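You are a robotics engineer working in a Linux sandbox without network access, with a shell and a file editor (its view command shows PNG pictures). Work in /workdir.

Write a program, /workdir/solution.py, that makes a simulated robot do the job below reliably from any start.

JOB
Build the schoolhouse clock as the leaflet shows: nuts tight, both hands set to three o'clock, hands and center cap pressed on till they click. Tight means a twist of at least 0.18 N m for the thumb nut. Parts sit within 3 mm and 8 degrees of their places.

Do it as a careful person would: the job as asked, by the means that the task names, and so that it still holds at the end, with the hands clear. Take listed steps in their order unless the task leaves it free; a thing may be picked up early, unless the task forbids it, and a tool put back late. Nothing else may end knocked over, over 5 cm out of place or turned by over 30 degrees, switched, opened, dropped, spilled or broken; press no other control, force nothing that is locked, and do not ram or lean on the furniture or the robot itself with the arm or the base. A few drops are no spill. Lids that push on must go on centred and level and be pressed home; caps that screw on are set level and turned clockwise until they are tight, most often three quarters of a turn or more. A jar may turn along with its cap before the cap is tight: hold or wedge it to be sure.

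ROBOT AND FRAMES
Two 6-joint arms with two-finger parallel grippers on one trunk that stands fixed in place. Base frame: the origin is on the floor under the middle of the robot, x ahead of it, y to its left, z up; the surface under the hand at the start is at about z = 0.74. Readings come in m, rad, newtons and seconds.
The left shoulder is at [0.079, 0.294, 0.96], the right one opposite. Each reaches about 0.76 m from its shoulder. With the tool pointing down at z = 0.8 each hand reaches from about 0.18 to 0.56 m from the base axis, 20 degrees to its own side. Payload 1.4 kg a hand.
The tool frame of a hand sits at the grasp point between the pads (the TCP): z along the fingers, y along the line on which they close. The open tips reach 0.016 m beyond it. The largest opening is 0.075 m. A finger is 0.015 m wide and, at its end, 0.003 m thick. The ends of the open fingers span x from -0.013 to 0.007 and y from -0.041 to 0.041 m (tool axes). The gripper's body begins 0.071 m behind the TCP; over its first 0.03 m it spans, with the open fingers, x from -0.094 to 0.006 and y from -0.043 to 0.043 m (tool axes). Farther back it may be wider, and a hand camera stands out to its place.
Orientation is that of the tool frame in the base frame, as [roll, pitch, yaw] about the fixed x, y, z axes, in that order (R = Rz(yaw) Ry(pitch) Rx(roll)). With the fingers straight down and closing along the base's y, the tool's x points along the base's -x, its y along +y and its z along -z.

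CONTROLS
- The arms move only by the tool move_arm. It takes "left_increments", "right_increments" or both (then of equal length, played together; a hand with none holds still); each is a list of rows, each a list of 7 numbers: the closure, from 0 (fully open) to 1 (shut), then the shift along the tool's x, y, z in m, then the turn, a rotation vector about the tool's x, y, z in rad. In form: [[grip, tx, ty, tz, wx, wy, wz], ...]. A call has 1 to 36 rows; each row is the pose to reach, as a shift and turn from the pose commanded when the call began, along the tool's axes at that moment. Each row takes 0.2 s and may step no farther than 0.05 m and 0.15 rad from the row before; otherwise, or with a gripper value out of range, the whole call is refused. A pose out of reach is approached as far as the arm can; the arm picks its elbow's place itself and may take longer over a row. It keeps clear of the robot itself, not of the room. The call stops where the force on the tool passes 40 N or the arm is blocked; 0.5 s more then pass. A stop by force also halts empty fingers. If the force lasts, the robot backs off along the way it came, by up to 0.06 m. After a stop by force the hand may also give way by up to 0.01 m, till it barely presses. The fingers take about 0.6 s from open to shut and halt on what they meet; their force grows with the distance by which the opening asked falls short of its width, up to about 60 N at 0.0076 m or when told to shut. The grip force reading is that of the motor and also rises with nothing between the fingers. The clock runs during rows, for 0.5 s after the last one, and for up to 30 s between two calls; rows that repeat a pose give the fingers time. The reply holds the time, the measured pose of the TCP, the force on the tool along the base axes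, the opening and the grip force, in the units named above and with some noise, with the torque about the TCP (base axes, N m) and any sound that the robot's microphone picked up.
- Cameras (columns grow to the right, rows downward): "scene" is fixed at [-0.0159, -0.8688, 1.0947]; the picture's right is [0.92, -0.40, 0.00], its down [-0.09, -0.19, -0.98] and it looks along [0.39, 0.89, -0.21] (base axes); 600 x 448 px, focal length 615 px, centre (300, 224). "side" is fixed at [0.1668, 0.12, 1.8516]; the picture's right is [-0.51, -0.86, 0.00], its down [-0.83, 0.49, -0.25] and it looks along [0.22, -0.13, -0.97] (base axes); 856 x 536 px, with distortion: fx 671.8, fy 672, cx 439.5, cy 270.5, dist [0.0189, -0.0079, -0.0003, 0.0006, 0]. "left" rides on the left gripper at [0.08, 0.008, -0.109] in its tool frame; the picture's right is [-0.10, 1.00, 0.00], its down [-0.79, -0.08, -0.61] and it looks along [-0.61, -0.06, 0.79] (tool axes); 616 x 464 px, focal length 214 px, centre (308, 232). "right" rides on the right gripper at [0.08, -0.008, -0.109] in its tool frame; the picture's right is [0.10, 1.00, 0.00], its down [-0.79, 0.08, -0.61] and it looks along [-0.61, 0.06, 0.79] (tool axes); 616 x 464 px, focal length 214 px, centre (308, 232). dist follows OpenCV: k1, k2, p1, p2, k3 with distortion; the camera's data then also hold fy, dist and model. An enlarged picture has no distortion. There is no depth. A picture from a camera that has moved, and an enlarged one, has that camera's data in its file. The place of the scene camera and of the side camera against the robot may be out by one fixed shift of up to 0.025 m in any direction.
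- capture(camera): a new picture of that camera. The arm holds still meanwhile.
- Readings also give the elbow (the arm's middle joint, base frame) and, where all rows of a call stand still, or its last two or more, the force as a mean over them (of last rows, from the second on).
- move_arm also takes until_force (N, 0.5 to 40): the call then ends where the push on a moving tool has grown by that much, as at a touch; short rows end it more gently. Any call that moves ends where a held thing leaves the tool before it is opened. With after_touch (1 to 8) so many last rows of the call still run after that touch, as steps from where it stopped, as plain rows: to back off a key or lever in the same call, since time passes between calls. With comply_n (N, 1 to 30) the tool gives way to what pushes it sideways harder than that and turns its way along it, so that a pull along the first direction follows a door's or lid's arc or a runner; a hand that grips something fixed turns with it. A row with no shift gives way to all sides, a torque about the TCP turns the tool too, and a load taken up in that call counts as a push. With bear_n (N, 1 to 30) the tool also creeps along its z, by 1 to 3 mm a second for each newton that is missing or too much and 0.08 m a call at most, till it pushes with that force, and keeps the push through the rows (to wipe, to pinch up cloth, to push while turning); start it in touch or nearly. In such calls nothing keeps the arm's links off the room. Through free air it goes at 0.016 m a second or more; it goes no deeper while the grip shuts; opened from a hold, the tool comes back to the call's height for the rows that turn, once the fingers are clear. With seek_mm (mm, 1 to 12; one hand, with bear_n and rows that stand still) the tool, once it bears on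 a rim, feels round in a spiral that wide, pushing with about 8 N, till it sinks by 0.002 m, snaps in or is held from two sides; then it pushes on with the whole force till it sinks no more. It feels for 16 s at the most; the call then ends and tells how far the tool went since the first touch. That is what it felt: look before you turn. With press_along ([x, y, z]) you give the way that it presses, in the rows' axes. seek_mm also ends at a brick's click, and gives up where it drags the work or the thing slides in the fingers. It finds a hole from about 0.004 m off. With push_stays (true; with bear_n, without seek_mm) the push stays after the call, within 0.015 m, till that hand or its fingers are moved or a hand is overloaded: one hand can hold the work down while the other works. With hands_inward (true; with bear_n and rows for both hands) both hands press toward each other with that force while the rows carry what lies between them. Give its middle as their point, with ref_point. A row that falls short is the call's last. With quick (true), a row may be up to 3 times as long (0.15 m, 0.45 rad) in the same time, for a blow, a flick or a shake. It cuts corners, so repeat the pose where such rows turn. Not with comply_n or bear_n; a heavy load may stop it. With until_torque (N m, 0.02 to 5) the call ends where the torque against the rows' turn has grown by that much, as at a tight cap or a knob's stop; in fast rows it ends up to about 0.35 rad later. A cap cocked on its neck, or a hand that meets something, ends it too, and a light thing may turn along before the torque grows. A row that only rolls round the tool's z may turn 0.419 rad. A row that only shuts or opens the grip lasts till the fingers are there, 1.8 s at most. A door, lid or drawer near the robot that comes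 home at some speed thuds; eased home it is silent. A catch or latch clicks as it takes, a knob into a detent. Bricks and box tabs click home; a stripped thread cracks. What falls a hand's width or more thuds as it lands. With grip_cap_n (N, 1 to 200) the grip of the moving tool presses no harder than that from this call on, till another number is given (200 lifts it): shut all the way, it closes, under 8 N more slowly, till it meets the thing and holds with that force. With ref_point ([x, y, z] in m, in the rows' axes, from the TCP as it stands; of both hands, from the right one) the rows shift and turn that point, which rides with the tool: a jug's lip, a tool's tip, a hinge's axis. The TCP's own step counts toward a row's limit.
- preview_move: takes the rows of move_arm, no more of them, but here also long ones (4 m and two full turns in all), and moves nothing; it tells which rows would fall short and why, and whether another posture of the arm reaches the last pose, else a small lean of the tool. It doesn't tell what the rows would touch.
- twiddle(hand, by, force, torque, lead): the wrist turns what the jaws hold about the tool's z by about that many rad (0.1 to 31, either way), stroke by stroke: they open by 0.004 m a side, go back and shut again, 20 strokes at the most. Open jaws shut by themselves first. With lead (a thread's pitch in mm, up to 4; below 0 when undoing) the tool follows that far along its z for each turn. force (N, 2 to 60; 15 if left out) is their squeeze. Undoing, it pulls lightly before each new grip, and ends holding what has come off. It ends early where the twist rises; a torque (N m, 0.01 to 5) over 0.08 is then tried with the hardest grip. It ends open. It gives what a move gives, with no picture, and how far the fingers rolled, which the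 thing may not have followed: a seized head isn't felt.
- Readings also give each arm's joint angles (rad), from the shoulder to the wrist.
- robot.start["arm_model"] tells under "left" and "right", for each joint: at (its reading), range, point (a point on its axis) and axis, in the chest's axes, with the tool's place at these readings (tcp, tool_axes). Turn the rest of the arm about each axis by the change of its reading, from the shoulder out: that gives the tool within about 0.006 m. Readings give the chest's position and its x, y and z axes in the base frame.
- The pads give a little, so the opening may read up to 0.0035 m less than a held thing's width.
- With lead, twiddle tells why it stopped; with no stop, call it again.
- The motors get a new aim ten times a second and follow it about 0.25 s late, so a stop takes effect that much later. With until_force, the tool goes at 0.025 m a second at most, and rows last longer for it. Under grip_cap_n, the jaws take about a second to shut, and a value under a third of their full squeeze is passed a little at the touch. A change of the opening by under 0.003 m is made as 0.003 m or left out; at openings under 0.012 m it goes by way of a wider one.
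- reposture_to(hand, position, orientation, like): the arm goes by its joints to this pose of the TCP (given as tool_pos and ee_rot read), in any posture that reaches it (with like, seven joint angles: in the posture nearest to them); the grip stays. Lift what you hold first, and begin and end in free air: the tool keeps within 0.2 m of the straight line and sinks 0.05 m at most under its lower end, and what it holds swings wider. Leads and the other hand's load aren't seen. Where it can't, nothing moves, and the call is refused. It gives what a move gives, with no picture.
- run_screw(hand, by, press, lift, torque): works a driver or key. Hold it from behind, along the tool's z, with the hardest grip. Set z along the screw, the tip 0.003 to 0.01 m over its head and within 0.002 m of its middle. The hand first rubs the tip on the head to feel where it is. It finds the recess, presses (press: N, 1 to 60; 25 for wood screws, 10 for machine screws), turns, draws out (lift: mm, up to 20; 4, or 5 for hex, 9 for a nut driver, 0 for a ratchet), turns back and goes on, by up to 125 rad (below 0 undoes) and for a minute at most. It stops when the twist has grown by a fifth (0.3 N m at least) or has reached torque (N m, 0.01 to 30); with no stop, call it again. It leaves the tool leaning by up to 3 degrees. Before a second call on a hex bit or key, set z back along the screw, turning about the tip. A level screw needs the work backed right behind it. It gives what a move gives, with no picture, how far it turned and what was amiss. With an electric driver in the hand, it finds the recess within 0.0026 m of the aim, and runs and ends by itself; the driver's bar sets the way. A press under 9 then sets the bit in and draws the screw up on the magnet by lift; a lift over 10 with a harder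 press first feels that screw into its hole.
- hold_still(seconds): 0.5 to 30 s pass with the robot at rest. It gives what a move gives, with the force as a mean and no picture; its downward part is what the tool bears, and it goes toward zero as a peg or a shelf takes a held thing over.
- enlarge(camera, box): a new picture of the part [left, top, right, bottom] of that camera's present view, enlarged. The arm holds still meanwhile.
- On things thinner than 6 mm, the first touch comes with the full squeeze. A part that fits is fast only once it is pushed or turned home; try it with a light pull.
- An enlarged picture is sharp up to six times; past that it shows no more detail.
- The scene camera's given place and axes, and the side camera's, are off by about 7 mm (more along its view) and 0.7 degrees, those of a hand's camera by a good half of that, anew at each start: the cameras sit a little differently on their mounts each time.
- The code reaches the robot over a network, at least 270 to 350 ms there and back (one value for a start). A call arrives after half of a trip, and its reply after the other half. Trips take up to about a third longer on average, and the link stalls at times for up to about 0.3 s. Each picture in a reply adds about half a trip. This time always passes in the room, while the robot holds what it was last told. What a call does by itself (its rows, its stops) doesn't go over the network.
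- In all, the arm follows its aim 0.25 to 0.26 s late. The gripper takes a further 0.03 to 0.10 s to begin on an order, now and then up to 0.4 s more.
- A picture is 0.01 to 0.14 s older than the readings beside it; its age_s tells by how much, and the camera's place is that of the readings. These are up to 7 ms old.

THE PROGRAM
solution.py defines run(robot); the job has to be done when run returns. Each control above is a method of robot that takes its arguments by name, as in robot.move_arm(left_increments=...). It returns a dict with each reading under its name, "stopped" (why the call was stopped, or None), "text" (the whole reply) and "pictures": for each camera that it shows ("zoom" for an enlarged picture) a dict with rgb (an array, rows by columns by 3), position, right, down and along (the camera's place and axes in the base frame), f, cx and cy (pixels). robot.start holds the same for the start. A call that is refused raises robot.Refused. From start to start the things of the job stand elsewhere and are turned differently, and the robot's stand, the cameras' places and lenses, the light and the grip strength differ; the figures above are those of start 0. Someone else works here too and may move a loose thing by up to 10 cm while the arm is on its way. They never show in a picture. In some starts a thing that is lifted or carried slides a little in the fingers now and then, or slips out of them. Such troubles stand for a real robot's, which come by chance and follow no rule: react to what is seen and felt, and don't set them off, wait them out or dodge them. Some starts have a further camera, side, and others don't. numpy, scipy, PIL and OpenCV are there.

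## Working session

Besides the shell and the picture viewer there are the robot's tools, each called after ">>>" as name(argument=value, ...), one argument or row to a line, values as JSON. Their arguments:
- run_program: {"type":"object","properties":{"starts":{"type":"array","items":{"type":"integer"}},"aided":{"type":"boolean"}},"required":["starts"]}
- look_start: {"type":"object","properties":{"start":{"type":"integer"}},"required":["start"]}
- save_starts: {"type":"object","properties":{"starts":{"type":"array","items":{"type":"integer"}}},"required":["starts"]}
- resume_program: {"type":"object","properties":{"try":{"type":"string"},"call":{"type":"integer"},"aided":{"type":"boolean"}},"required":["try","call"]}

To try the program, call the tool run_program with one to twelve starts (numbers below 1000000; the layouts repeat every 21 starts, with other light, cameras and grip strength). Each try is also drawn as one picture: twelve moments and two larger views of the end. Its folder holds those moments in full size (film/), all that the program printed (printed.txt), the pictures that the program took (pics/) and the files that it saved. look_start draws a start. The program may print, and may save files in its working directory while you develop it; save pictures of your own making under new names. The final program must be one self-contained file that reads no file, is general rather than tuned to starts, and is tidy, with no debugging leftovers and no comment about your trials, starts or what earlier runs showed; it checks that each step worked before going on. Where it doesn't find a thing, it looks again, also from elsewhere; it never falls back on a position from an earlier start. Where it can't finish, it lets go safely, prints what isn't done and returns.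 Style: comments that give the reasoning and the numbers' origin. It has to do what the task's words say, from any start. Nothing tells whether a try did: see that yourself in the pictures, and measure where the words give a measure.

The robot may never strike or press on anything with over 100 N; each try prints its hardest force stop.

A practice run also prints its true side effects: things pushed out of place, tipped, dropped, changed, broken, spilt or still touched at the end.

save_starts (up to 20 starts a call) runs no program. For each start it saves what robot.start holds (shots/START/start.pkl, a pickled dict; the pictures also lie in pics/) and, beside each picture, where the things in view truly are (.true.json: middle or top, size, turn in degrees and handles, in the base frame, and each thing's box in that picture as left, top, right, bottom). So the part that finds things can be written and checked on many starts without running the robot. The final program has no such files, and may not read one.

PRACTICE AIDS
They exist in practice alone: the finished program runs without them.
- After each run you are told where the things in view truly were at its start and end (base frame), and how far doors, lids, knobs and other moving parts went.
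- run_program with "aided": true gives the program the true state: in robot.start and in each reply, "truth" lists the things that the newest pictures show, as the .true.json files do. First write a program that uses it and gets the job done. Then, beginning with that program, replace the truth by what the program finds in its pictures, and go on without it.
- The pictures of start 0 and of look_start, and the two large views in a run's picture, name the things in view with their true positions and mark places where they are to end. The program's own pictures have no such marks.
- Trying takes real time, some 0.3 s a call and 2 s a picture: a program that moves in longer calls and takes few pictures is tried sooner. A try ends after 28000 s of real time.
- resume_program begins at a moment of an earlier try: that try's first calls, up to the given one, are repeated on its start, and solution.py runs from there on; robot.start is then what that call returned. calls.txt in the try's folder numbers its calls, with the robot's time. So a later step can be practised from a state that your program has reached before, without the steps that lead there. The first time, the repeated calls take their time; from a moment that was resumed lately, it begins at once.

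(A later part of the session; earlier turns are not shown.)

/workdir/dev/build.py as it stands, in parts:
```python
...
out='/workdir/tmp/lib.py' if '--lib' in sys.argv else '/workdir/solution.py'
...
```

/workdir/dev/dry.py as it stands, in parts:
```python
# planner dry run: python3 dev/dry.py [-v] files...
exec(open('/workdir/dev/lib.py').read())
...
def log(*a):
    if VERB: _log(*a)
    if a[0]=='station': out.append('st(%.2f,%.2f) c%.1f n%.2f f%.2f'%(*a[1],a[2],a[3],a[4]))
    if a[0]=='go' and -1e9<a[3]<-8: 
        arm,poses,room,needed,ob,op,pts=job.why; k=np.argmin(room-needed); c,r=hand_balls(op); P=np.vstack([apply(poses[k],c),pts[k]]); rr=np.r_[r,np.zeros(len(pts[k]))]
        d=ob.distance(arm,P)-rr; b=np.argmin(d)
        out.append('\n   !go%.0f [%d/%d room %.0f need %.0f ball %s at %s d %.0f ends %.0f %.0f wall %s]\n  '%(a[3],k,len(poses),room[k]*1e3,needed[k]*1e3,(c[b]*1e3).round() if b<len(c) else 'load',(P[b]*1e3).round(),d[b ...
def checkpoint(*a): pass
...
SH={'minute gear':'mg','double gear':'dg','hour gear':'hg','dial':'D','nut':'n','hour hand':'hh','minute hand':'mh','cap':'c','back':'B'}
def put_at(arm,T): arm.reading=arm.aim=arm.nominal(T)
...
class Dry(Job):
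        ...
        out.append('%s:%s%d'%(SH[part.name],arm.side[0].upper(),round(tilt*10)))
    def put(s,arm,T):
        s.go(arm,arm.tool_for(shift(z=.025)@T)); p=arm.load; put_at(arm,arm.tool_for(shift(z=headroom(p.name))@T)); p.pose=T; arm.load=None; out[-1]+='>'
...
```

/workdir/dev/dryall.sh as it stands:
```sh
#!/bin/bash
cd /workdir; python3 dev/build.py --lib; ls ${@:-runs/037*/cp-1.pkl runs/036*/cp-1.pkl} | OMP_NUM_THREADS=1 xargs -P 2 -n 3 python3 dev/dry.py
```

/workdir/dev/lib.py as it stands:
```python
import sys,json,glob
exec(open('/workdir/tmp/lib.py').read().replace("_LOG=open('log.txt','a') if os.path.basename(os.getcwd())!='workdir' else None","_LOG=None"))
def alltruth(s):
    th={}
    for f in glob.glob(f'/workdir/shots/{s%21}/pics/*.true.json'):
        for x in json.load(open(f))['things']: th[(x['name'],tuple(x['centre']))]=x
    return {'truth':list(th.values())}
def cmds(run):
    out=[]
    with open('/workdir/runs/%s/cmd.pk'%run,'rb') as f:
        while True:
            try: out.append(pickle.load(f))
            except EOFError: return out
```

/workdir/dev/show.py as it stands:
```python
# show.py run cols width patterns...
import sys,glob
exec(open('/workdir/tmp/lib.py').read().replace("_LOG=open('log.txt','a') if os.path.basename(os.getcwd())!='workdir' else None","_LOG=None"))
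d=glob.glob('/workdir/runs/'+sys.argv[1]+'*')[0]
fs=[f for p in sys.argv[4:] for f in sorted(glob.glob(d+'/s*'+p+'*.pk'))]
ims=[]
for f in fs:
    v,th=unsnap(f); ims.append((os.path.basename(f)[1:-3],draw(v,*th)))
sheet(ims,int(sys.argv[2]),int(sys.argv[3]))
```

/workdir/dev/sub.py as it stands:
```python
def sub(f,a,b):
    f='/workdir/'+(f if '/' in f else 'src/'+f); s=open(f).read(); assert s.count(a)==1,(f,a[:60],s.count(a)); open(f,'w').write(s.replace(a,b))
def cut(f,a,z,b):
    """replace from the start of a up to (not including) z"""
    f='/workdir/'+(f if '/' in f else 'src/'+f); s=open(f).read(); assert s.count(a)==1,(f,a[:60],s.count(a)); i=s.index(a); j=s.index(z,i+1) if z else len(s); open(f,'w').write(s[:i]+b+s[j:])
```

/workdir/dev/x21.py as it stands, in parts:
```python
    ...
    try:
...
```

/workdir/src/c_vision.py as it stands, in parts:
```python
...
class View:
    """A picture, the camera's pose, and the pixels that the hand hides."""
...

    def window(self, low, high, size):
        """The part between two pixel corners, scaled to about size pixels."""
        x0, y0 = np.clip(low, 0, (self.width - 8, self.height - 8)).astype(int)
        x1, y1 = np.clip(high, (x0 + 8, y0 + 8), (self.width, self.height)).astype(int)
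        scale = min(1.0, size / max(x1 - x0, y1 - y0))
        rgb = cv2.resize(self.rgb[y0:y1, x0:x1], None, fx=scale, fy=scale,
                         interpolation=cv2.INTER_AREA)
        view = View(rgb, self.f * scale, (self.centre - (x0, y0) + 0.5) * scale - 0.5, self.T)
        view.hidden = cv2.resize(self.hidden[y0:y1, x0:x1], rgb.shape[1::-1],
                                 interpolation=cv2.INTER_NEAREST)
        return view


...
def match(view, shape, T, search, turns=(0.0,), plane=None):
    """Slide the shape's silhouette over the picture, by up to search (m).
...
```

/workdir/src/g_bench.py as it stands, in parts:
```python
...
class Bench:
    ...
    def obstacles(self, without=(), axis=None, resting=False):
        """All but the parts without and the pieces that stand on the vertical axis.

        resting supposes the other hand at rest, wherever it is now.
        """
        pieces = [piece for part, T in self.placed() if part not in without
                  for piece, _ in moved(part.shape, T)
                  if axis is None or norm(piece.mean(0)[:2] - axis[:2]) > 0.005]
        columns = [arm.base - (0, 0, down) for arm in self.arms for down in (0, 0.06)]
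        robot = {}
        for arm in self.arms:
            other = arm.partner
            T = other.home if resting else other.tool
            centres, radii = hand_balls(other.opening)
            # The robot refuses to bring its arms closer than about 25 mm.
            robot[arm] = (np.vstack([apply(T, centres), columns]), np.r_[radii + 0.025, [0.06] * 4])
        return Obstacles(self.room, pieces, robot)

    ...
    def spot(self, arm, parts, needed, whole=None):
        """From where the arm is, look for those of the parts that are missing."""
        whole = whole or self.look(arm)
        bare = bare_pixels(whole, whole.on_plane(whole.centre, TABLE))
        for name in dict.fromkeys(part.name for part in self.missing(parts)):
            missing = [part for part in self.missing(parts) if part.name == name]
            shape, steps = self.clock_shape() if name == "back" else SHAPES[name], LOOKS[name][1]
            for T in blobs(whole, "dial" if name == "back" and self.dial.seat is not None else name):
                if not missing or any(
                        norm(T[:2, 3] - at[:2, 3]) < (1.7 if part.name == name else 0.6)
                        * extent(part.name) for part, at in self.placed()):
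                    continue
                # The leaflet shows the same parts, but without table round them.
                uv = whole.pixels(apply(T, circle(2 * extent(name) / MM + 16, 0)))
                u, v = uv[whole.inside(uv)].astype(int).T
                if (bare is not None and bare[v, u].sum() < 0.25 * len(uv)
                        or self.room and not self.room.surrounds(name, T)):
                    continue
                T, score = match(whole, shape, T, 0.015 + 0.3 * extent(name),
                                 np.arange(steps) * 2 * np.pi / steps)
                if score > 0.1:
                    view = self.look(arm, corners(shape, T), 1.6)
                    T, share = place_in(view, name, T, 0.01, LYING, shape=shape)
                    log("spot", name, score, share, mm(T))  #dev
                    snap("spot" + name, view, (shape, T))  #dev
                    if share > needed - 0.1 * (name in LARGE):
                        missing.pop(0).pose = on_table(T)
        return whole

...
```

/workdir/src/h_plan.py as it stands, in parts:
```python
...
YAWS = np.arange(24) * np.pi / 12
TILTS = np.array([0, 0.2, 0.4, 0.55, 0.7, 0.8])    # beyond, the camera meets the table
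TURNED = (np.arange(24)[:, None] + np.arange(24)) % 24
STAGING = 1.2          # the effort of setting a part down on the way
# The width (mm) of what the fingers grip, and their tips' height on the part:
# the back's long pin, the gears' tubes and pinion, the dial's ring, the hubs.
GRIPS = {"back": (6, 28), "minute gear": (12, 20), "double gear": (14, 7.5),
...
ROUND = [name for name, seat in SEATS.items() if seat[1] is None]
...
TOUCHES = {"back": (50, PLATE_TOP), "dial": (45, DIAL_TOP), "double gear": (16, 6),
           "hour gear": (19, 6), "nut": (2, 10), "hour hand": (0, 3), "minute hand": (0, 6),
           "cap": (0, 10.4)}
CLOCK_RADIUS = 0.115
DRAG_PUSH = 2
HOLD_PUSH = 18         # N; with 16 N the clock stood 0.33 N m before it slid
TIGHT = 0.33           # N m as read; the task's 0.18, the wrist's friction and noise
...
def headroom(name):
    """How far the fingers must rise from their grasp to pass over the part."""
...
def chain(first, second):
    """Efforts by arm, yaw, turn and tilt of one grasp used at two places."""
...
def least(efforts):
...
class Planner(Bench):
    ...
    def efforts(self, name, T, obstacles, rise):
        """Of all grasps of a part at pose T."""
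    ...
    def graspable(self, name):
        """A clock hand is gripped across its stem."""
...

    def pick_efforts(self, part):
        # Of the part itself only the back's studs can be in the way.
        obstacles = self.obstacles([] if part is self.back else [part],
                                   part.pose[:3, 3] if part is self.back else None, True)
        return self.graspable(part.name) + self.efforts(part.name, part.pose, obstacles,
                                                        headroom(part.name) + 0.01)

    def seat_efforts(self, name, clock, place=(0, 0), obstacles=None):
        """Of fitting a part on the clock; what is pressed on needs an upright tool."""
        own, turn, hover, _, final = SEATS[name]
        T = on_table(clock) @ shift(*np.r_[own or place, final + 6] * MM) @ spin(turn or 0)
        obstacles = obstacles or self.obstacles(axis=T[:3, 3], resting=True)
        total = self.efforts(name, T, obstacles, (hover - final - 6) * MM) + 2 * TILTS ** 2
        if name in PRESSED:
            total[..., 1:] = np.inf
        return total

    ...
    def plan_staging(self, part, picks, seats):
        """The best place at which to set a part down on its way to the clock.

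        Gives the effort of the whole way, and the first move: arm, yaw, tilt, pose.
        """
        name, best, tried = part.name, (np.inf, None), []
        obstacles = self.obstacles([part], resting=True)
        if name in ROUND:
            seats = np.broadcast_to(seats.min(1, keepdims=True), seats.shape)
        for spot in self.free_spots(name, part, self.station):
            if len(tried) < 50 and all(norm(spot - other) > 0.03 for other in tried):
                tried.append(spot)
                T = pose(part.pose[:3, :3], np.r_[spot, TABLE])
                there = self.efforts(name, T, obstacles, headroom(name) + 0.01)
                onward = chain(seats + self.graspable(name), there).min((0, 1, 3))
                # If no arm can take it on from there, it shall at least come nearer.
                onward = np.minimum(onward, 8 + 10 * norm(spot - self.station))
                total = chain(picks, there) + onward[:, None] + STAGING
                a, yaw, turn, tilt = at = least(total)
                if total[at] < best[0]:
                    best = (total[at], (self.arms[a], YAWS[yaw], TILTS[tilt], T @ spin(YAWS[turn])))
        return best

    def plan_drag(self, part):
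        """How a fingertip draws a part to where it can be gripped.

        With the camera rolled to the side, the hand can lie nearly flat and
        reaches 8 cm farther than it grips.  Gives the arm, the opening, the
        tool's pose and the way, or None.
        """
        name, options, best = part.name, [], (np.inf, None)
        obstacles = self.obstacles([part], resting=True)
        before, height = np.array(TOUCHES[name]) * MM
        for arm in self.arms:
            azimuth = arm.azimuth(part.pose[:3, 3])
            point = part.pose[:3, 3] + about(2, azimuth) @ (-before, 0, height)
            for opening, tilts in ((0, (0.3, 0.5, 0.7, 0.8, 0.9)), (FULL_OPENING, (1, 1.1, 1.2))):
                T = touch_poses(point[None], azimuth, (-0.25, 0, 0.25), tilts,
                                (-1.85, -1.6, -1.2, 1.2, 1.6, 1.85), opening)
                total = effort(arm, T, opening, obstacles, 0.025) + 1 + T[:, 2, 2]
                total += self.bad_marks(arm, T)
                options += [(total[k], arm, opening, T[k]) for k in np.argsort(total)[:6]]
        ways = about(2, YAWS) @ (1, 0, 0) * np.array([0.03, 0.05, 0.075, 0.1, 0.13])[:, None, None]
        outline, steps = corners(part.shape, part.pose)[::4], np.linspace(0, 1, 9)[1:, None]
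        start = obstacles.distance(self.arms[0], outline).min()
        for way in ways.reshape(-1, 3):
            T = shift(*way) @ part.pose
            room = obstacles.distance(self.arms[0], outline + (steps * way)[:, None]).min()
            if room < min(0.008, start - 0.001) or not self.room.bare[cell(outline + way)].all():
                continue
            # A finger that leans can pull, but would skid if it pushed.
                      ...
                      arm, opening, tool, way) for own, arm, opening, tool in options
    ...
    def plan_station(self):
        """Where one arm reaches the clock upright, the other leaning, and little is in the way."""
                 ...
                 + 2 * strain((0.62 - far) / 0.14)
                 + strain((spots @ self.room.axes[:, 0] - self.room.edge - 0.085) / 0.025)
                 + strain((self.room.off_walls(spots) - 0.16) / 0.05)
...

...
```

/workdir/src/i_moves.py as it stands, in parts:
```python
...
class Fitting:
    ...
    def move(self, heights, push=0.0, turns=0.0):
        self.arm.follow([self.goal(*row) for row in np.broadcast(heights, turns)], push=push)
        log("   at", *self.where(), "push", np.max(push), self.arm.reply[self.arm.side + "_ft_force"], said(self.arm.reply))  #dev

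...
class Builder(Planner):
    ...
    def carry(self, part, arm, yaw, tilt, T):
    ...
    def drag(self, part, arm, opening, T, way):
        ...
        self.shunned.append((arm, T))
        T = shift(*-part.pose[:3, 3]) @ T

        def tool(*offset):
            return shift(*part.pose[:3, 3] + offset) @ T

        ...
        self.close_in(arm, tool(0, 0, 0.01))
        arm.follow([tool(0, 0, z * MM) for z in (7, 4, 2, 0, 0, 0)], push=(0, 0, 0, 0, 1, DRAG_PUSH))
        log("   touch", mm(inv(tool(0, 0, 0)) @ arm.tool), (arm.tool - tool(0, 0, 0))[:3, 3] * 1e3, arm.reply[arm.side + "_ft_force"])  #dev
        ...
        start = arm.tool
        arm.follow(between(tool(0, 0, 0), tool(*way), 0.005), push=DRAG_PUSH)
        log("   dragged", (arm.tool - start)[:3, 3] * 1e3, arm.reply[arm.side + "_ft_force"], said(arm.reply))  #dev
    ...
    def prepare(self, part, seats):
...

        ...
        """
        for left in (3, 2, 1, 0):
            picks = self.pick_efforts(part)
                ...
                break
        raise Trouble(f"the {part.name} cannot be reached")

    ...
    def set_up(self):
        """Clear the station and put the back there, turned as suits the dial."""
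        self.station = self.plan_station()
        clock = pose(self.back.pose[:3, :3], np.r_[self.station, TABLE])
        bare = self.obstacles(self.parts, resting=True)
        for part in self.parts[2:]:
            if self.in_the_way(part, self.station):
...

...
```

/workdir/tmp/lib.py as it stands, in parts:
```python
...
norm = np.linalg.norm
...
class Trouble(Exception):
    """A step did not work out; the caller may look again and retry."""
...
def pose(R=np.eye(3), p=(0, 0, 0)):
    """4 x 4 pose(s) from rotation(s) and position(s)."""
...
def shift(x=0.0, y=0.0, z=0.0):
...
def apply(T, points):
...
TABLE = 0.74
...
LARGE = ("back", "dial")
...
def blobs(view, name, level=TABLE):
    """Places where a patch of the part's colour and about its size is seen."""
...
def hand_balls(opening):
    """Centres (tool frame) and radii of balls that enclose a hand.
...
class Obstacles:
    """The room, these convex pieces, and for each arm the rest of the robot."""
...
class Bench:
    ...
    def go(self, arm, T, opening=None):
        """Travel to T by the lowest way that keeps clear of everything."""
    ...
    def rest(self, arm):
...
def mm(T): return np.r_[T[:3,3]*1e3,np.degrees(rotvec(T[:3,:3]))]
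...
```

```bash
cd /workdir; PYTHONPATH=dev python3 - <<'E'
from sub import *
sub('c_vision.py','''    def window(self, low, high, size):''','''    def vivid(self):
        """With stronger colours, since small things are washed out by the blur."""
        top = self.rgb.max(2, keepdims=True)
        view = View(np.maximum(top - 1.4 * (top - self.rgb), 0), self.f, self.centre, self.T)
        view.hidden = self.hidden
        return view

    def window(self, low, high, size):''')
sub('g_bench.py','''            for T in blobs(whole, "dial" if''','''            coarse = whole if name in LARGE + ("nut",) else whole.vivid()
            for T in blobs(coarse, "dial" if''')
sub('g_bench.py','''                T, score = match(whole, shape, T, 0.015''','''                T, score = match(coarse, shape, T, 0.015''')
sub('i_moves.py','''        T = shift(*-part.pose[:3, 3]) @ T
''','''        T = shift(*-part.pose[:3, 3]) @ T
        # The finger grips little better than the table, so it has to outweigh the part well.
        push = 8 if part.name in LARGE else 3
''')
sub('i_moves.py','push=(0, 0, 0, 0, 1, DRAG_PUSH))','push=push * np.array([0, 0, 0, 0, 0.5, 1]))')
sub('i_moves.py','push=DRAG_PUSH)','push=push)')
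sub('h_plan.py','DRAG_PUSH = 2\n','')
sub('h_plan.py','np.array([0.03, 0.05, 0.075, 0.1, 0.13])','np.array([0.045, 0.06, 0.08, 0.1, 0.13])')
sub('h_plan.py','''            T = shift(*way) @ part.pose
''','''            T = shift(*way * (1 - 0.012 / norm(way))) @ part.pose       # the wrist gives way
''')
E
python3 dev/build.py dev/x21.py
```

```text
(no output)
```

>>> run_program(
  starts=[26,28,23,40],
)

```text
start 26: the program ran to its end; ended at 182 s after 102 calls; force stops 0; side effects: none; picture: runs/039_start26/film.png
truly, at the start (base frame, m): clock back middle [0.496, -0.114, 0.77], turned -135.0 degrees; minute gear middle [0.345, -0.042, 0.763], turned 151.0 degrees; double gear middle [0.435, -0.241, 0.747], turned 24.0 degrees; hour gear middle [0.418, 0.053, 0.755], turned 48.0 degrees; clock dial middle [0.658, 0.007, 0.746], turned 137.0 degrees; thumb nut middle [0.453, -0.372, 0.745], turned 106.0 degrees; thumb nut middle [0.407, -0.023, 0.745], turned 130.0 degrees; thumb nut middle [0.536, -0.253, 0.745], turned -157.0 degrees; short hour hand middle [0.283, -0.091, 0.744], turned 15.0 degrees; long minute hand middle [0.493, 0.113, 0.744], turned -122.0 degrees; center cap middle [0.37, -0.32, 0.745], turned 28.0 degrees; red bead middle [0.269, -0.363, 0.748], turned -135.0 degrees; yellow bead middle [0.223, -0.316, 0.748], turned -135.0 degrees; red bead middle [0.223, -0.409, 0.748], turned -135.0 degrees; blue bead middle [0.176, -0.269, 0.748], turned -135.0 degrees; blue bead middle [0.176, -0.363, 0.748], turned -135.0 degrees
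truly, at the end (base frame, m): clock back middle [0.496, -0.114, 0.77], turned -135.0 degrees; minute gear middle [0.345, -0.042, 0.763], turned 151.0 degrees; double gear middle [0.435, -0.241, 0.747], turned 24.0 degrees; hour gear middle [0.418, 0.053, 0.755], turned 48.0 degrees; clock dial middle [0.631, 0.005, 0.746], turned 136.0 degrees; thumb nut middle [0.453, -0.372, 0.745], turned 106.0 degrees; thumb nut middle [0.407, -0.023, 0.745], turned 130.0 degrees; thumb nut middle [0.536, -0.253, 0.745], turned -157.0 degrees; short hour hand middle [0.285, -0.126, 0.744], turned 16.0 degrees; long minute hand middle [0.493, 0.113, 0.744], turned -122.0 degrees; center cap middle [0.345, -0.3, 0.745], turned 28.0 degrees; red bead middle [0.269, -0.363, 0.748], turned -135.0 degrees; yellow bead middle [0.223, -0.316, 0.748], turned -135.0 degrees; red bead middle [0.223, -0.409, 0.748], turned -135.0 degrees; blue bead middle [0.176, -0.269, 0.748], turned -135.0 degrees; blue bead middle [0.176, -0.363, 0.748], turned -135.0 degrees
dial inf way [-60.   0.] moved [-30.95   2.16] turn -1
hour hand 0.0 way [ -0. -45.] moved [ -3.63 -35.35] turn 1
cap 0.1 way [-31.82  31.82] moved [-24.79   1.99] turn 1

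start 28: the program ran to its end; ended at 187 s after 123 calls; force stops 0; side effects: none; picture: runs/039_start28/film.png
truly, at the start (base frame, m): clock back middle [0.561, -0.078, 0.77], turned 34.0 degrees; minute gear middle [0.385, 0.041, 0.763], turned 28.0 degrees; double gear middle [0.498, -0.396, 0.747], turned -150.0 degrees; hour gear middle [0.533, -0.261, 0.755], turned -154.0 degrees; clock dial middle [0.721, 0.076, 0.746], turned -140.0 degrees; thumb nut middle [0.358, -0.154, 0.745], turned 107.0 degrees; thumb nut middle [0.324, -0.077, 0.745], turned -169.0 degrees; thumb nut middle [0.467, -0.172, 0.745], turned -65.0 degrees; short hour hand middle [0.417, -0.21, 0.744], turned 46.0 degrees; long minute hand middle [0.578, 0.158, 0.744], turned -170.0 degrees; center cap middle [0.462, 0.086, 0.745], turned 29.0 degrees; blue bead middle [0.247, -0.199, 0.748], turned -135.0 degrees; yellow bead middle [0.293, -0.245, 0.748], turned -135.0 degrees; yellow bead middle [0.2, -0.245, 0.748], turned -135.0 degrees; blue bead middle [0.247, -0.292, 0.748], turned -135.0 degrees; red bead middle [0.34, -0.292, 0.748], turned -135.0 degrees
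truly, at the end (base frame, m): clock back middle [0.561, -0.078, 0.77], turned 34.0 degrees; minute gear middle [0.385, 0.041, 0.763], turned 28.0 degrees; double gear middle [0.498, -0.396, 0.747], turned -150.0 degrees; hour gear middle [0.533, -0.261, 0.755], turned -154.0 degrees; clock dial middle [0.685, 0.086, 0.746], turned -140.0 degrees; thumb nut middle [0.358, -0.154, 0.745], turned 107.0 degrees; thumb nut middle [0.324, -0.077, 0.745], turned -169.0 degrees; thumb nut middle [0.467, -0.172, 0.745], turned -65.0 degrees; short hour hand middle [0.38, -0.212, 0.744], turned 45.0 degrees; long minute hand middle [0.578, 0.158, 0.744], turned -170.0 degrees; center cap middle [0.511, 0.035, 0.745], turned 30.0 degrees; blue bead middle [0.247, -0.292, 0.748], turned -135.0 degrees; green bead middle [0.2, -0.339, 0.748], turned -135.0 degrees; yellow bead middle [0.2, -0.245, 0.748], turned -135.0 degrees; red bead middle [0.153, -0.292, 0.748], turned -135.0 degrees; red bead middle [0.293, -0.339, 0.748], turned -135.0 degrees
dial inf way [-57.96  15.53] moved [-37.05   7.08] turn -0
hour hand 0.0 way [-45.   0.] moved [-39.3   -7.87] turn 0
cap 0.0 way [-43.47 -11.65] moved [ 50.72 -55.55] turn -0

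start 23: the program ran to its end; ended at 143 s after 99 calls; force stops 0; side effects: none; picture: runs/039_start23/film.png
truly, at the start (base frame, m): clock back middle [0.515, 0.157, 0.77], turned -82.0 degrees; minute gear middle [0.384, 0.105, 0.763], turned 44.0 degrees; double gear middle [0.667, 0.094, 0.747], turned 84.0 degrees; hour gear middle [0.577, 0.01, 0.755], turned 66.0 degrees; clock dial middle [0.556, 0.395, 0.746], turned -38.0 degrees; thumb nut middle [0.436, -0.053, 0.745], turned -121.0 degrees; thumb nut middle [0.651, -0.168, 0.745], turned -154.0 degrees; thumb nut middle [0.429, 0.015, 0.745], turned -144.0 degrees; short hour hand middle [0.334, 0.09, 0.744], turned -95.0 degrees; long minute hand middle [0.384, 0.3, 0.744], turned 119.0 degrees; center cap middle [0.588, -0.085, 0.745], turned 102.0 degrees; blue bead middle [0.415, -0.166, 0.748], turned -90.0 degrees; yellow bead middle [0.415, -0.232, 0.748], turned -90.0 degrees; yellow bead middle [0.481, -0.166, 0.748], turned -90.0 degrees; blue bead middle [0.481, -0.232, 0.748], turned -90.0 degrees; red bead middle [0.415, -0.298, 0.748], turned -90.0 degrees
truly, at the end (base frame, m): clock back middle [0.515, 0.157, 0.77], turned -82.0 degrees; minute gear middle [0.384, 0.105, 0.763], turned 44.0 degrees; double gear middle [0.667, 0.094, 0.747], turned 84.0 degrees; hour gear middle [0.577, 0.01, 0.755], turned 66.0 degrees; clock dial middle [0.556, 0.395, 0.746], turned -38.0 degrees; thumb nut middle [0.436, -0.053, 0.745], turned -121.0 degrees; thumb nut middle [0.651, -0.168, 0.745], turned -154.0 degrees; thumb nut middle [0.429, 0.015, 0.745], turned -144.0 degrees; short hour hand middle [0.319, 0.055, 0.744], turned -109.0 degrees; long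 minute hand middle [0.384, 0.3, 0.744], turned 119.0 degrees; center cap middle [0.583, -0.088, 0.745], turned 102.0 degrees; red bead middle [0.547, -0.166, 0.748], turned -90.0 degrees; yellow bead middle [0.481, -0.166, 0.748], turned -90.0 degrees; red bead middle [0.547, -0.232, 0.748], turned -90.0 degrees; blue bead middle [0.415, -0.166, 0.748], turned -90.0 degrees; blue bead middle [0.481, -0.232, 0.748], turned -90.0 degrees
hour hand 0.1 way [-11.65 -43.47] moved [ -9.67 -36.8 ] turn -13
cap 0.2 way [-43.47 -11.65] moved [-2.3   2.56] turn -11

start 40: the program ran to its end; ended at 175 s after 118 calls; force stops 0; side effects: none; picture: runs/039_start40/film.png
truly, at the start (base frame, m): clock back middle [0.547, 0.126, 0.77], turned -104.0 degrees; minute gear middle [0.536, -0.067, 0.763], turned 169.0 degrees; double gear middle [0.662, -0.089, 0.747], turned -86.0 degrees; hour gear middle [0.713, -0.219, 0.755], turned 47.0 degrees; clock dial middle [0.586, 0.341, 0.746], turned -79.0 degrees; thumb nut middle [0.353, 0.161, 0.745], turned 21.0 degrees; thumb nut middle [0.373, 0.011, 0.745], turned -123.0 degrees; thumb nut middle [0.416, -0.082, 0.745], turned -164.0 degrees; short hour hand middle [0.47, -0.045, 0.744], turned -72.0 degrees; long minute hand middle [0.414, 0.28, 0.744], turned 102.0 degrees; center cap middle [0.359, 0.096, 0.745], turned -92.0 degrees; top bar middle [0.4, -0.5, 0.748], turned -90.0 degrees; red bead middle [0.415, -0.348, 0.748], turned -90.0 degrees; yellow bead middle [0.415, -0.282, 0.748], turned -90.0 degrees; middle beam middle [0.465, -0.5, 0.746], turned -90.0 degrees; green bead middle [0.481, -0.348, 0.748], turned -90.0 degrees
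truly, at the end (base frame, m): clock back middle [0.547, 0.126, 0.77], turned -104.0 degrees; minute gear middle [0.536, -0.067, 0.763], turned 169.0 degrees; double gear middle [0.662, -0.089, 0.747], turned -86.0 degrees; hour gear middle [0.646, -0.235, 0.755], turned 49.0 degrees; clock dial middle [0.586, 0.341, 0.746], turned -79.0 degrees; thumb nut middle [0.353, 0.161, 0.745], turned 21.0 degrees; thumb nut middle [0.373, 0.011, 0.745], turned -123.0 degrees; thumb nut middle [0.416, -0.082, 0.745], turned -164.0 degrees; short hour hand middle [0.439, -0.04, 0.744], turned -71.0 degrees; long minute hand middle [0.414, 0.28, 0.744], turned 102.0 degrees; center cap middle [0.331, 0.111, 0.745], turned -90.0 degrees; yellow bead middle [0.415, -0.282, 0.748], turned -90.0 degrees; red bead middle [0.415, -0.348, 0.748], turned -90.0 degrees; blue bead middle [0.415, -0.216, 0.748], turned -90.0 degrees; blue bead middle [0.481, -0.282, 0.748], turned -90.0 degrees; green bead middle [0.481, -0.348, 0.748], turned -90.0 degrees
hour gear inf way [-77.27 -20.71] moved [-79.2   -2.52] turn 2
hour hand 0.1 way [-43.47  11.65] moved [-34.36   3.59] turn 1
cap 0.0 way [-38.97  22.5 ] moved [-25.77  12.3 ] turn -0
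```

```bash
cd /workdir; for r in 039_start23 039_start28; do echo $r; sed -n '/DRAG cap/,$p' runs/$r/log.txt | tr -s ' ' | cut -c1-140 | head -16; done; for r in 039_start26 039_start28; do grep -A9 "DRAG dial" runs/$r/log.txt | grep -e DRAG -e touch -e dragged| tr -s ' ' | cut -c1-140; done; python3 dev/show.py 039_start23 4 330 touch dragged
```

```text
039_start23
 124.5 DRAG cap right 0 [ 0.49 1.14 0.98 0.72 -0.02 1.78] [-43.47 -11.65 0. ]
 124.5 go right 1 5.21 [ 592.83 -69.11 796.74 -150.43 70.82 -16.56]
 129.2 locate cap 0.97 [594.49 -62.62 738.98 -0.01 0.06 14.52] moved [ 1.04 4.56 -1.02]
 131.5 locate cap 0.924 [594.75 -62.74 740.08 -0.01 0.07 16.95] moved [ 0.27 -0.12 1.1 ]
 133.3 close in [ 0.18 0.63 -1.53]
 135.5 touch [-0.43 -0.59 -1.81 0.01 0.1 0.02] [-0.33 0.49 1.87] [-1.9, -0.7, 2.1]
 139.0 dragged [-46.33 -15.19 -10.73] [3.3, 0.3, 1.6] 
 142.0 spot cap 0.818 0.944 [591.14 -64.62 739. 0. 0.04 1.82]
039_start28
 153.2 DRAG cap right 0 [ 0.67 1.09 1.07 0.68 0.03 -1.52] [-43.47 -11.65 0. ]
 153.2 go right 1 8.38 [468. 85.59 796.57 70.29 156.74 23.99]
 163.0 locate cap 1 [467.08 80.3 742.67 0.01 0.02 -0.72] moved [-2.39 -6.43 2.67]
 165.4 locate cap 1 [467.31 80.77 743.24 0.02 0.03 -0.88] moved [0.24 0.47 0.57]
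 167.1 close in [1.07 0.8 4.21]
 168.2 close in [ 1.37 -0.7 1.93]
 169.4 close in [1.48 0.61 2.08]
 171.7 touch [ 1.07 -8.05 7.42 1.49 -0.05 -0.22] [-4.87 -2.8 -9.46] [-1.0, 0.2, 0.6]
 174.9 dragged [-35.72 -14.8 0.37] [3.0, 1.9, 2.1] 
 178.3 go right 1 0.544 [ 220. -300. 1000. 0. 180. 0.]
 183.6 go left 1 62.6 [274.59 153.19 980. 48.29 156.12 -7.3 ]
 186.0 spot cap 0.787 1 [520.19 31.19 739.94 0.01 -0. -0.36]
 100.5 DRAG dial right 0 [0.49 1.19 0.98 0.48 0.1 1.79] [-60. 0. 0.]
 117.2 touch [-1.62 2.89 1.87 -0.39 -0.43 0.34] [-2.27 0.09 -3.05] [3.3, 2.6, 7.4]
 121.4 dragged [-55.85 -5.39 -2.35] [1.9, 0.1, 8.1] 
 125.8 DRAG? hour hand 0.238 0.0715
 98.8 DRAG dial left 0 [-0.23 1.19 1.11 0.15 -0.05 1.54] [-57.96 15.53 0. ]
 113.9 touch [-2.22 2.58 0.48 -0.31 -0.35 0.22] [-0.98 2.56 -2.07] [2.8, 0.6, 8.5]
 117.9 dragged [-50.38 15.35 -0.01] [3.3, -0.6, 5.4] 
```

View /workdir/tmp/m.png

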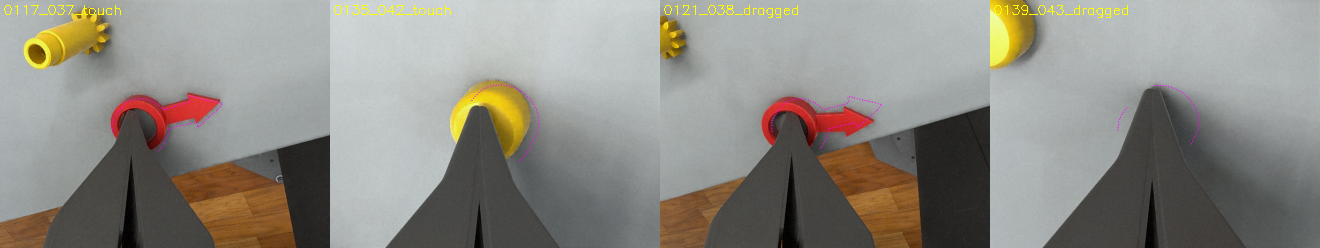

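```bash
cd /workdir; python3 - <<'E'
import glob,os
fs=sorted(glob.glob('runs/036_start22/s*.pk'),key=lambda f:int(os.path.basename(f).split('_')[1]))
t0=os.path.getmtime(fs[0]); last=None
for f in fs[::9]:
    b=os.path.basename(f); print(b[1:5],b.split('_')[2][:-3],int(os.path.getmtime(f)-t0),end=' | ')
E
echo; grep -e ===== -e HOLD -e STARTED -e SLIDE runs/036_start22/log.txt | cut -c1-50
```

```text
0012 fingers 0 | 0037 spotdoublegear 32 | 0037 spotcap 42 | 0104 spotnut 111 | 0147 spotnut 161 | 0201 minutegear 221 | 0245 doublegear 286 | 0296 hourgear 367 | 0351 clock 495 | 0406 nut 572 | 0442 clock 667 | 0492 nut 774 | 0555 clock 865 | 0583 nut 990 | 0818 nut 1846 | 0842 nut 1927 | 1066 clock 3008 | 1131 nut 3111 | 1169 nut 3187 | 1370 clock 4158 | 1459 hourhand 4570 | 1517 minutehand 4713 | 1569 cap 4823 | 1605 clock 4914 | 
  98.0 ===== -1 calls 59 cpu 5.29
  98.0 ===== 0 calls 59 cpu 5.3
 233.4 ===== 1 calls 149 cpu 9.03
 283.7 ===== 2 calls 179 cpu 9.94
 339.0 ===== 3 calls 212 cpu 11
 393.5 ===== 4 calls 240 cpu 11.8
 430.8 HOLD [ 2.15  8.75 -1.22 -1.56  0.19  0.11] 
 559.6 HOLD [-0.09  8.84 -1.01 -1.45  0.1   0.32] 
 599.0 STARTED? [-0.22  0.09] 33.2 34.5
 805.4 ===== 5 calls 455 cpu 16.6
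 833.0 HOLD [ 3.44 -5.48  1.19  1.02  0.16  0.6 ] 
 860.1 STARTED? [-0.25 -0.37] 33.6 34.5
1057.4 ===== 6 calls 572 cpu 19.1
1057.4 SLIDE [405.   -72.   740.     0.     0.   1
1164.1 HOLD [ 4.87 -4.89  0.36  1.3   0.63  0.79] 
1191.4 STARTED? [ 0.43 -0.51] 33.2 33.9
1366.4 HOLD [ 3.97 -6.34 -0.14  1.37  0.5   0.75] 
1438.6 ===== 7 calls 759 cpu 24.6
1505.5 ===== 8 calls 800 cpu 25.5
1551.3 ===== 9 calls 830 cpu 26.2
1600.8 ===== 10 calls 859 cpu 26.9
```

```bash
cd /workdir; PYTHONPATH=dev python3 - <<'E'
from sub import *
sub('i_moves.py','push = 8 if part.name in LARGE else 3','push = 8 if part.name in LARGE else 2')
sub('h_plan.py','''            T = shift(*way * (1 - 0.012 / norm(way))) @ part.pose       # the wrist gives way
''','''            # The wrist gives way and the finger skids, so the part comes less far.
            T = shift(*way * (0.85 - 0.008 / norm(way))) @ part.pose
''')
cut('h_plan.py','    def pick_efforts(self, part):','    def seat_efforts','''    def pick_efforts(self, part, obstacles=None):
        # Of the part itself only the back's studs can be in the way.
        obstacles = obstacles or self.obstacles(
            [] if part is self.back else [part],
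            part.pose[:3, 3] if part is self.back else None, True)
        return self.graspable(part.name) + self.efforts(part.name, part.pose, obstacles,
                                                        headroom(part.name) + 0.01)

''')
sub('h_plan.py','''        name, options, best = part.name, [], (np.inf, None)
''','''        name, options, best = part.name, [], (np.inf, None)
        if name not in TOUCHES:
            return None
''')
cut('i_moves.py','        for left in (3, 2, 1, 0):','        raise Trouble(f"the {part.name} cannot be reached")','''        for left in range(6, -1, -1):
            picks = self.pick_efforts(part)
            direct = chain(picks, seats)[:, :, :None if part.name in ROUND else 1]
            staged, move = np.inf, None
            if left and direct.min() > STAGING + 0.6:
                staged, move = self.plan_staging(part, picks, seats)
            log("PLAN", part.name, "pick", picks.min(), "seat", seats.min(), "direct", direct.min(), "staged", staged)  #dev
            awkward = picks.min() > AWKWARD or not np.isfinite(min(staged, direct.min()))
            drag = left and awkward and np.isfinite(seats.min()) and self.plan_drag(part)
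            if drag:
                self.drag(part, *drag)
            elif staged < direct.min():
                self.carry(part, *move)
            elif np.isfinite(direct.min()):
                a, yaw, turn, tilt = least(direct)
                return self.arms[a], YAWS[yaw], TILTS[tilt], YAWS[turn]
            else:
                break
''')
sub('h_plan.py','''STAGING = 1.2          # the effort of setting a part down on the way
''','''STAGING = 1.2          # the effort of setting a part down on the way
AWKWARD = 2.0          # and that of a grasp from which on it is better to drag the part first
''')
sub('i_moves.py','''        self.station = self.plan_station()
        clock = pose(self.back.pose[:3, :3], np.r_[self.station, TABLE])
        bare = self.obstacles(self.parts, resting=True)
''','''        # What lies beyond a grasp is drawn in now; later the clock may be in the way of that.
        bare = self.obstacles(self.parts, resting=True)
        for part in self.parts * 3:
            drag = self.pick_efforts(part, bare).min() > AWKWARD and self.plan_drag(part)
            if drag:
                self.drag(part, *drag)
        self.station = self.plan_station()
        clock = pose(self.back.pose[:3, :3], np.r_[self.station, TABLE])
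''')
sub('dev/dry.py','    def put(s,arm,T):','''    def drag(s,part,arm,opening,T,way):
        s.rest(arm.partner); s.go(arm,shift(z=.03)@T,opening); put_at(arm,shift(*way)@shift(z=.03)@T)
        part.pose=shift(*way*(.55 if part.name in LARGE else .85-.008/norm(way)))@part.pose; out.append('%s:%sdrag%.0f'%(SH[part.name],arm.side[0].upper(),norm(way)*1e3))
    def put(s,arm,T):''')
E
dev/dryall.sh runs/037_start{29,30,31,32,34,35,36,37}/cp-1.pkl runs/038_start{27,38,39}/cp-1.pkl runs/039*/cp-1.pkl runs/036_start2[145]/cp-1.pkl
```

```text
037_start29 st(0.36,0.09) c0.3 n0.37 f0.49 n:L0> B:L0> mg:R0 dg:L6 hg:R6 D:L2 n:L0 gap43 n:R0 gap36 TURN90 n:R0 gap38 hh:L0 mh:L0 c:L0 3s
036_start21 st(0.36,0.04) c0.8 n0.40 f0.45 dg:L0> n:L0> mh:L0> B:L0> mg:R0 dg:L0 hg:L6 D:L0 TURN45 n:L0 gap42 n:R0 gap38 TURN75 n:R6> n:R0 gap39 hh:R4> hh:R0 mh:L0> mh:L0 c:R0 7s
037_start30 st(0.35,0.12) c0.1 n0.34 f0.51 B:L0> mg:L4 dg:L4 hg:R0 D:L0 n:R0 gap42 n:L0 gap39 n:R0> n:L0 gap38 hh:L0 mh:L0 c:R7> c:L0 4s
037_start31 st(0.35,0.10) c0.0 n0.35 f0.49 B:L0> mg:R6 dg:R4 hg:L4 D:L0 n:L0 gap40 n:R0 gap29 TURN119 n:L0 gap39 hh:R4> hh:L0 mh:L0 c:R0 3s
036_start24 st(0.40,0.10) c0.2 n0.39 f0.52 B:L0> mg:L6 dg:R4 hg:R4 D:L0 n:L0 gap25 n:R0> n:L0 gap23 TURN-45 n:L4> n:R0 gap39 hh:R7> hh:L0 mh:L0 c:L0 4s
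036_start25 st(0.41,0.11) c0.6 n0.40 f0.54 n:L0> B:L0> mg:L4 dg:L6 hg:L6 D:L0 n:L0 gap39 n:R0 gap26 TURN45 n:L0 gap38 hh:R7> hh:L0 mh:L0 c:R8> c:L0 4s
037_start32 st(0.36,-0.06) c0.5 n0.38 f0.47 dg:R0> c:R0> B:L0> mg:L7 dg:R0 hg:R0 D:L2 n:R0 gap36 TURN45 n:L0 gap41 n:R6> n:R0 gap34 hh:R6> hh:R0 mh:L0 c:R0 5s
037_start36 st(0.40,0.03) c1.2 n0.43 f0.47 n:L0> mh:R0> B:L4> mg:R2 dg:L7 hg:R6 D:L0 n:L0 gap43 n:R8> n:R0 gap33 n:R7> n:R0 gap36 hh:R0 mh:R0 c:R0 3s
037_start34 st(0.41,0.11) c1.4 n0.40 f0.54 mg:L0> n:L0> n:L0> hh:L4> B:L6> mg:L0 dg:L0 hg:R6 D:L2 n:L0 gap39 n:L0 gap22 TURN90 n:R0> n:L0 gap41 hh:L0> hh:L0 mh:L0 c:L0 5s
037_start37 st(0.41,0.06) c0.6 n0.42 f0.50 n:L0> mh:R4> B:L4> mg:R0 dg:R2 hg:R6 D:L2 n:L0 gap38 TURN-45 n:R0 gap43 n:R7> n:L0 gap37 hh:L0 mh:R0 c:R4> c:L0 5s
037_start35 st(0.36,0.04) c0.2 n0.40 f0.45 dg:L0> B:L0> mg:L0 dg:L0 hg:R0 D:L0 n:R0 gap29 TURN45 n:R0> n:L0 gap40 TURN59 n:R6> n:R0 gap39 hh:R4> hh:R0 mh:L0 c:R0 6s
038_start27 st(0.37,-0.05) c0.5 n0.39 f0.47 n:R0> hh:R0> B:R0> mg:R0 dg:R0 hg:R0 D:L2 n:R0 gap43 n:R0 
   !go-15 [23/27 room 5 need 20 ball [ -44.    0. -240.] at [ 348.  103. 1059.] d 5 ends 22 18 wall [-0.69  0.35]]
  > n:L0 gap38 TURN45 n:R0 
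   !go-11 [8/16 room 9 need 20 ball [ 4. 14. 14.] at [390.  12. 786.] d 9 ends 17 16 wall [-0.69  0.35]]
  > n:L0 gap39 hh:R0 mh:L0 c:R7> c:R0 4s
039_start26 D:Rdrag60 st(0.35,-0.10) c1.0 n0.35 f0.49 mg:R0> n:R0> n:R0> hh:R0> B:R0> mg:R0 dg:R0 hg:R0 D:L8 n:R0 gap43 n:R0> n:L0 gap39 TURN-120 n:R0 gap38 hh:R0 mh:L6 
   !go-1017 [18/31 room 3 need 20 ball load at [ 422. -138.  779.] d 3 ends 22 5 wall [-0.34  0.61]]
   TROUBLE there is no clear way 4s
038_start38 hg:Rdrag45 n:Rdrag130 st(0.45,-0.08) c3.6 n0.45 f0.55 mg:R0> dg:R0> n:R0> c:R0> B:L6> mg:R0 dg:R0 hg:R8> hg:R0 D:L4 n:R0 gap29 TURN-89 n:Rdrag80 n:R6> n:R0 gap43 TURN-150 n:R7> n:R0 gap39 hh:R4> hh:R0 mh:L0> mh:L0> mh:L0> mh:L0> mh:L0> mh:L0> TROUBLE the minute hand cannot be reached 7s
039_start28 D:Ldrag60 st(0.36,-0.09) c0.5 n0.37 f0.49 n:R0> n:R0> B:R6> mg:R0 dg:R0 hg:R0 D:L8 n:R0 gap39 n:R0> n:L0 gap28 TURN-104 n:R0 gap39 hh:R0 mh:L8> mh:R0 c:L0 4s
038_start39 hh:Rdrag100 st(0.39,-0.04) c0.6 n0.41 f0.48 n:R2> mh:L0> B:L4> mg:R8 dg:R0 hg:R0 D:L2 n:R0 gap38 TURN29 n:R0 
   !go-23 [7/15 room -3 need 20 ball [  4. -14.  14.] at [ 392. -109.  769.] d -3 ends 22 -1 wall [-0.69  0.35]]
  > n:L0 gap41 n:R0 gap32 hh:R7> hh:R0 mh:L0 c:L0 5s
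039_start40 hg:Rdrag80 st(0.41,-0.06) c0.9 n0.42 f0.50 n:L0> n:R0> hh:L4> B:L4> mg:R4 dg:R8 hg:R7 D:L2 TURN-29 n:R0 gap43 n:L0 gap36 TURN-59 n:L0 gap37 hh:R7> hh:R0 mh:L0 c:R0 6s
039_start23 st(0.41,0.10) c1.0 n0.40 f0.53 mg:L0> n:L0> hh:L0> B:L0> mg:L0 dg:L7 hg:L6 D:L0 n:L0 gap37 TURN75 n:L0 gap43 n:R7> n:R0 gap34 hh:L0 mh:L0 c:R6 
   !go-18 [18/23 room 2 need 20 ball [ -44.    0. -195.] at [ 287.  157. 1034.] d 2 ends 22 25 wall [-0.72  0.5 ]]
  > c:L0 5s
```

```bash
cd /workdir; PYTHONPATH=dev python3 - <<'E'
from sub import *
sub('h_plan.py','''                # If no arm can take it on from there, it shall at least come nearer.
                onward = np.minimum(onward, 8 + 10 * norm(spot - self.station))
''','''                # Else the arm that seats it shall get it with any grasp, or it shall come nearer.
                regrasp = (there + self.graspable(name)).min(2) + seats.min((1, 2))[:, None]
                onward = np.minimum(onward, min(regrasp.min() + STAGING + 0.8,
                                                8 + 10 * norm(spot - self.station)))
''')
sub('h_plan.py','self.room.edge - 0.085) / 0.025)','self.room.edge - 0.07) / 0.04)')
sub('dev/dry.py',"ob.room.ends))","ob.room.ends)+' end%s'%(poses[-1][:3,3]*1e3).round())")
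E
dev/dryall.sh runs/038_start{38,39}/cp-1.pkl runs/039_start26/cp-1.pkl; python3 dev/dry.py -v runs/039_start26/cp-1.pkl | tail -12 | cut -c1-150;  python3 dev/dry.py -v runs/038_start39/cp-1.pkl | grep -B8 -A2 -e " -2[0-9.]* \[" | cut -c1-150
```

```text
038_start38 hg:Rdrag45 n:Rdrag130 st(0.43,-0.08) c2.6 n0.43 f0.53 mg:R0> dg:R0> n:R0> c:R0> B:L4> mg:R0 dg:R0 hg:R8> hg:R0 D:L4 TURN-59 n:R0 gap43 TURN-135 n:R8> n:R0 gap38 TURN-90 n:R8> n:R0 gap38 hh:R4> hh:R0 mh:L0> mh:L0> mh:L0> mh:L0> mh:L0> mh:L0> TROUBLE the minute hand cannot be reached 8s
038_start39 hh:Rdrag100 st(0.39,-0.04) c0.5 n0.41 f0.48 n:R2> mh:L0> B:L4> mg:R8 dg:R0 hg:R0 D:L2 n:R0 gap38 TURN29 n:R0 
   !go-23 [7/15 room -3 need 20 ball [  4. -14.  14.] at [ 392. -109.  769.] d -3 ends 22 -1 wall [-0.69  0.35]]
   end[306.  72. 784.]> n:L0 gap41 n:R0 gap32 hh:R7> hh:R0 mh:L0 c:L0 5s
039_start26 D:Rdrag60 st(0.35,-0.10) c1.0 n0.35 f0.49 mg:R0> n:R0> n:R0> hh:R0> B:R0> mg:R0 dg:R0 hg:R0 D:L8 n:R0 gap43 n:R0> n:L0 gap39 TURN-120 n:R0 gap38 hh:R0 mh:L6 
   !go-1017 [18/31 room 3 need 20 ball load at [ 422. -138.  779.] d 3 ends 22 5 wall [-0.34  0.61]]
   end[ 252. -247.  785.] TROUBLE there is no clear way 4s
   0.0 go right 1 2 [ 220. -300. 1000.    0.  180.    0.]
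   0.0 PLAN hour hand pick 0.0389 seat 0.000565 direct 0.0479 staged inf
   0.0 go left 1 1.04 [ 220.  300. 1000.    0.  180.    0.]
   0.0 go right 1 4.38 [ 288.   -306.    788.3    93.26  153.95    0.  ]
   0.0 go right 3 2 [ 351.    -99.    836.5    86.97 -157.59   -0.  ]
   0.0 PLAN minute hand pick 0.00894 seat 0.000565 direct inf staged 1.97
   0.0 go right 1 1.2 [ 220. -300. 1000.    0.  180.    0.]
   0.0 go left 1 5.56 [469.23 111.76 789.34   4.76 148.42  -1.34]
   0.0 go left 5 -1.02e+03 [ 252.3  -247.33  784.54  113.3   106.26  -31.97]
039_start26 D:Rdrag60 st(0.35,-0.10) c1.0 n0.35 f0.49 mg:R0> n:R0> n:R0> hh:R0> B:R0> mg:R0 dg:R0 hg:R0 D:L8 n:R0 gap43 n:R0> n:L0 gap39 TURN-120 n:R0
   !go-1017 [18/31 room 3 need 20 ball load at [ 422. -138.  779.] d 3 ends 22 5 wall [-0.34  0.61]]
   end[ 252. -247.  785.] TROUBLE there is no clear way 4s
   0.0 go left 1 2 [427.98   4.04 806.09   0.98 161.26 -72.83]
   0.0 go right 1 1 [ 385.78 -126.31  809.    164.76  -72.49    0.  ]
   0.0 go right 1 2 [ 220. -300. 1000.    0.  180.    0.]
   0.0 NUT inf 38.1
   0.0 NUT turned 1.82 41.5
   0.0 PLAN nut pick 0.000303 seat 0 direct inf staged 1.2
   0.0 go left 1 2.2 [ 212.85  252.72 1000.     26.9   177.98    0.  ]
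   0.0 go right 1 2.9 [ 357.51 -259.35  790.     20.21 -178.86   -0.  ]
   0.0 go right 1 -22.9 [ 306.     72.    784.    106.94 -144.79   -0.  ]
   0.0 PLAN nut pick 0.000218 seat 0 direct 0.000218 staged inf
   0.0 go right 1 -5.51 [ 220. -300. 1000.    0.  180.    0.]
```

```bash
cd /workdir; PYTHONPATH=dev python3 - <<'E'
from sub import *
cut('g_bench.py','''            T = other.home if resting''','        return Obstacles(self.room','''            # A plan must also leave room to come down under the waiting hand.
            poses = [other.home, shift(z=-0.05) @ other.home] if resting else [other.tool]
            centres, radii = hand_balls(other.opening)
            # The robot refuses to bring its arms closer than about 25 mm.
            robot[arm] = (np.vstack([apply(T, centres) for T in poses] + columns),
                          np.r_[np.tile(radii + 0.025, len(poses)), [0.06] * len(columns)])
''')
E
dev/dryall.sh runs/038_start39/cp-1.pkl runs/039_start26/cp-1.pkl; python3 dev/dry.py -v runs/038_start38/cp-1.pkl | grep -e "PLAN minute hand" -e "go left"| tail -12 | cut -c1-150
```

```text
038_start39 hh:Rdrag100 st(0.39,-0.04) c0.5 n0.41 f0.48 n:R2> mh:L0> B:L4> mg:R8 dg:R0 hg:R0 D:L2 n:R0 gap38 TURN29 n:R0> n:L0 gap41 n:R0 gap32 hh:R7> hh:R0 mh:L0 c:L0 5s
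039_start26 D:Rdrag60 st(0.35,-0.10) c1.0 n0.35 f0.49 mg:R0> n:R0> n:R0> hh:R0> B:R0> mg:R0 dg:R0 hg:R0 D:L8 n:R0 gap43 n:R0> n:L0 gap39 TURN-120 n:R0 gap38 hh:R0 mh:R7> mh:R0 c:R0 5s
   0.0 go left 1 2 [450.   126.   788.3   26.75 178.     0.  ]
   0.0 go left 1 2 [450.   126.   783.5   26.75 178.     0.  ]
   0.0 PLAN minute hand pick 0.000606 seat 0.0124 direct inf staged 3.46
   0.0 go left 1 2 [450.   126.   788.3   26.75 178.     0.  ]
   0.0 go left 1 2 [450.   126.   783.5   26.75 178.     0.  ]
   0.0 PLAN minute hand pick 0.000606 seat 0.0124 direct inf staged 3.46
   0.0 go left 1 2 [450.   126.   788.3   26.75 178.     0.  ]
   0.0 go left 1 2 [450.   126.   783.5   26.75 178.     0.  ]
   0.0 PLAN minute hand pick 0.000606 seat 0.0124 direct inf staged 3.46
   0.0 go left 1 2 [450.   126.   788.3   26.75 178.     0.  ]
   0.0 go left 1 2 [450.   126.   783.5   26.75 178.     0.  ]
   0.0 PLAN minute hand pick 0.000606 seat 0.0124 direct inf staged inf
```

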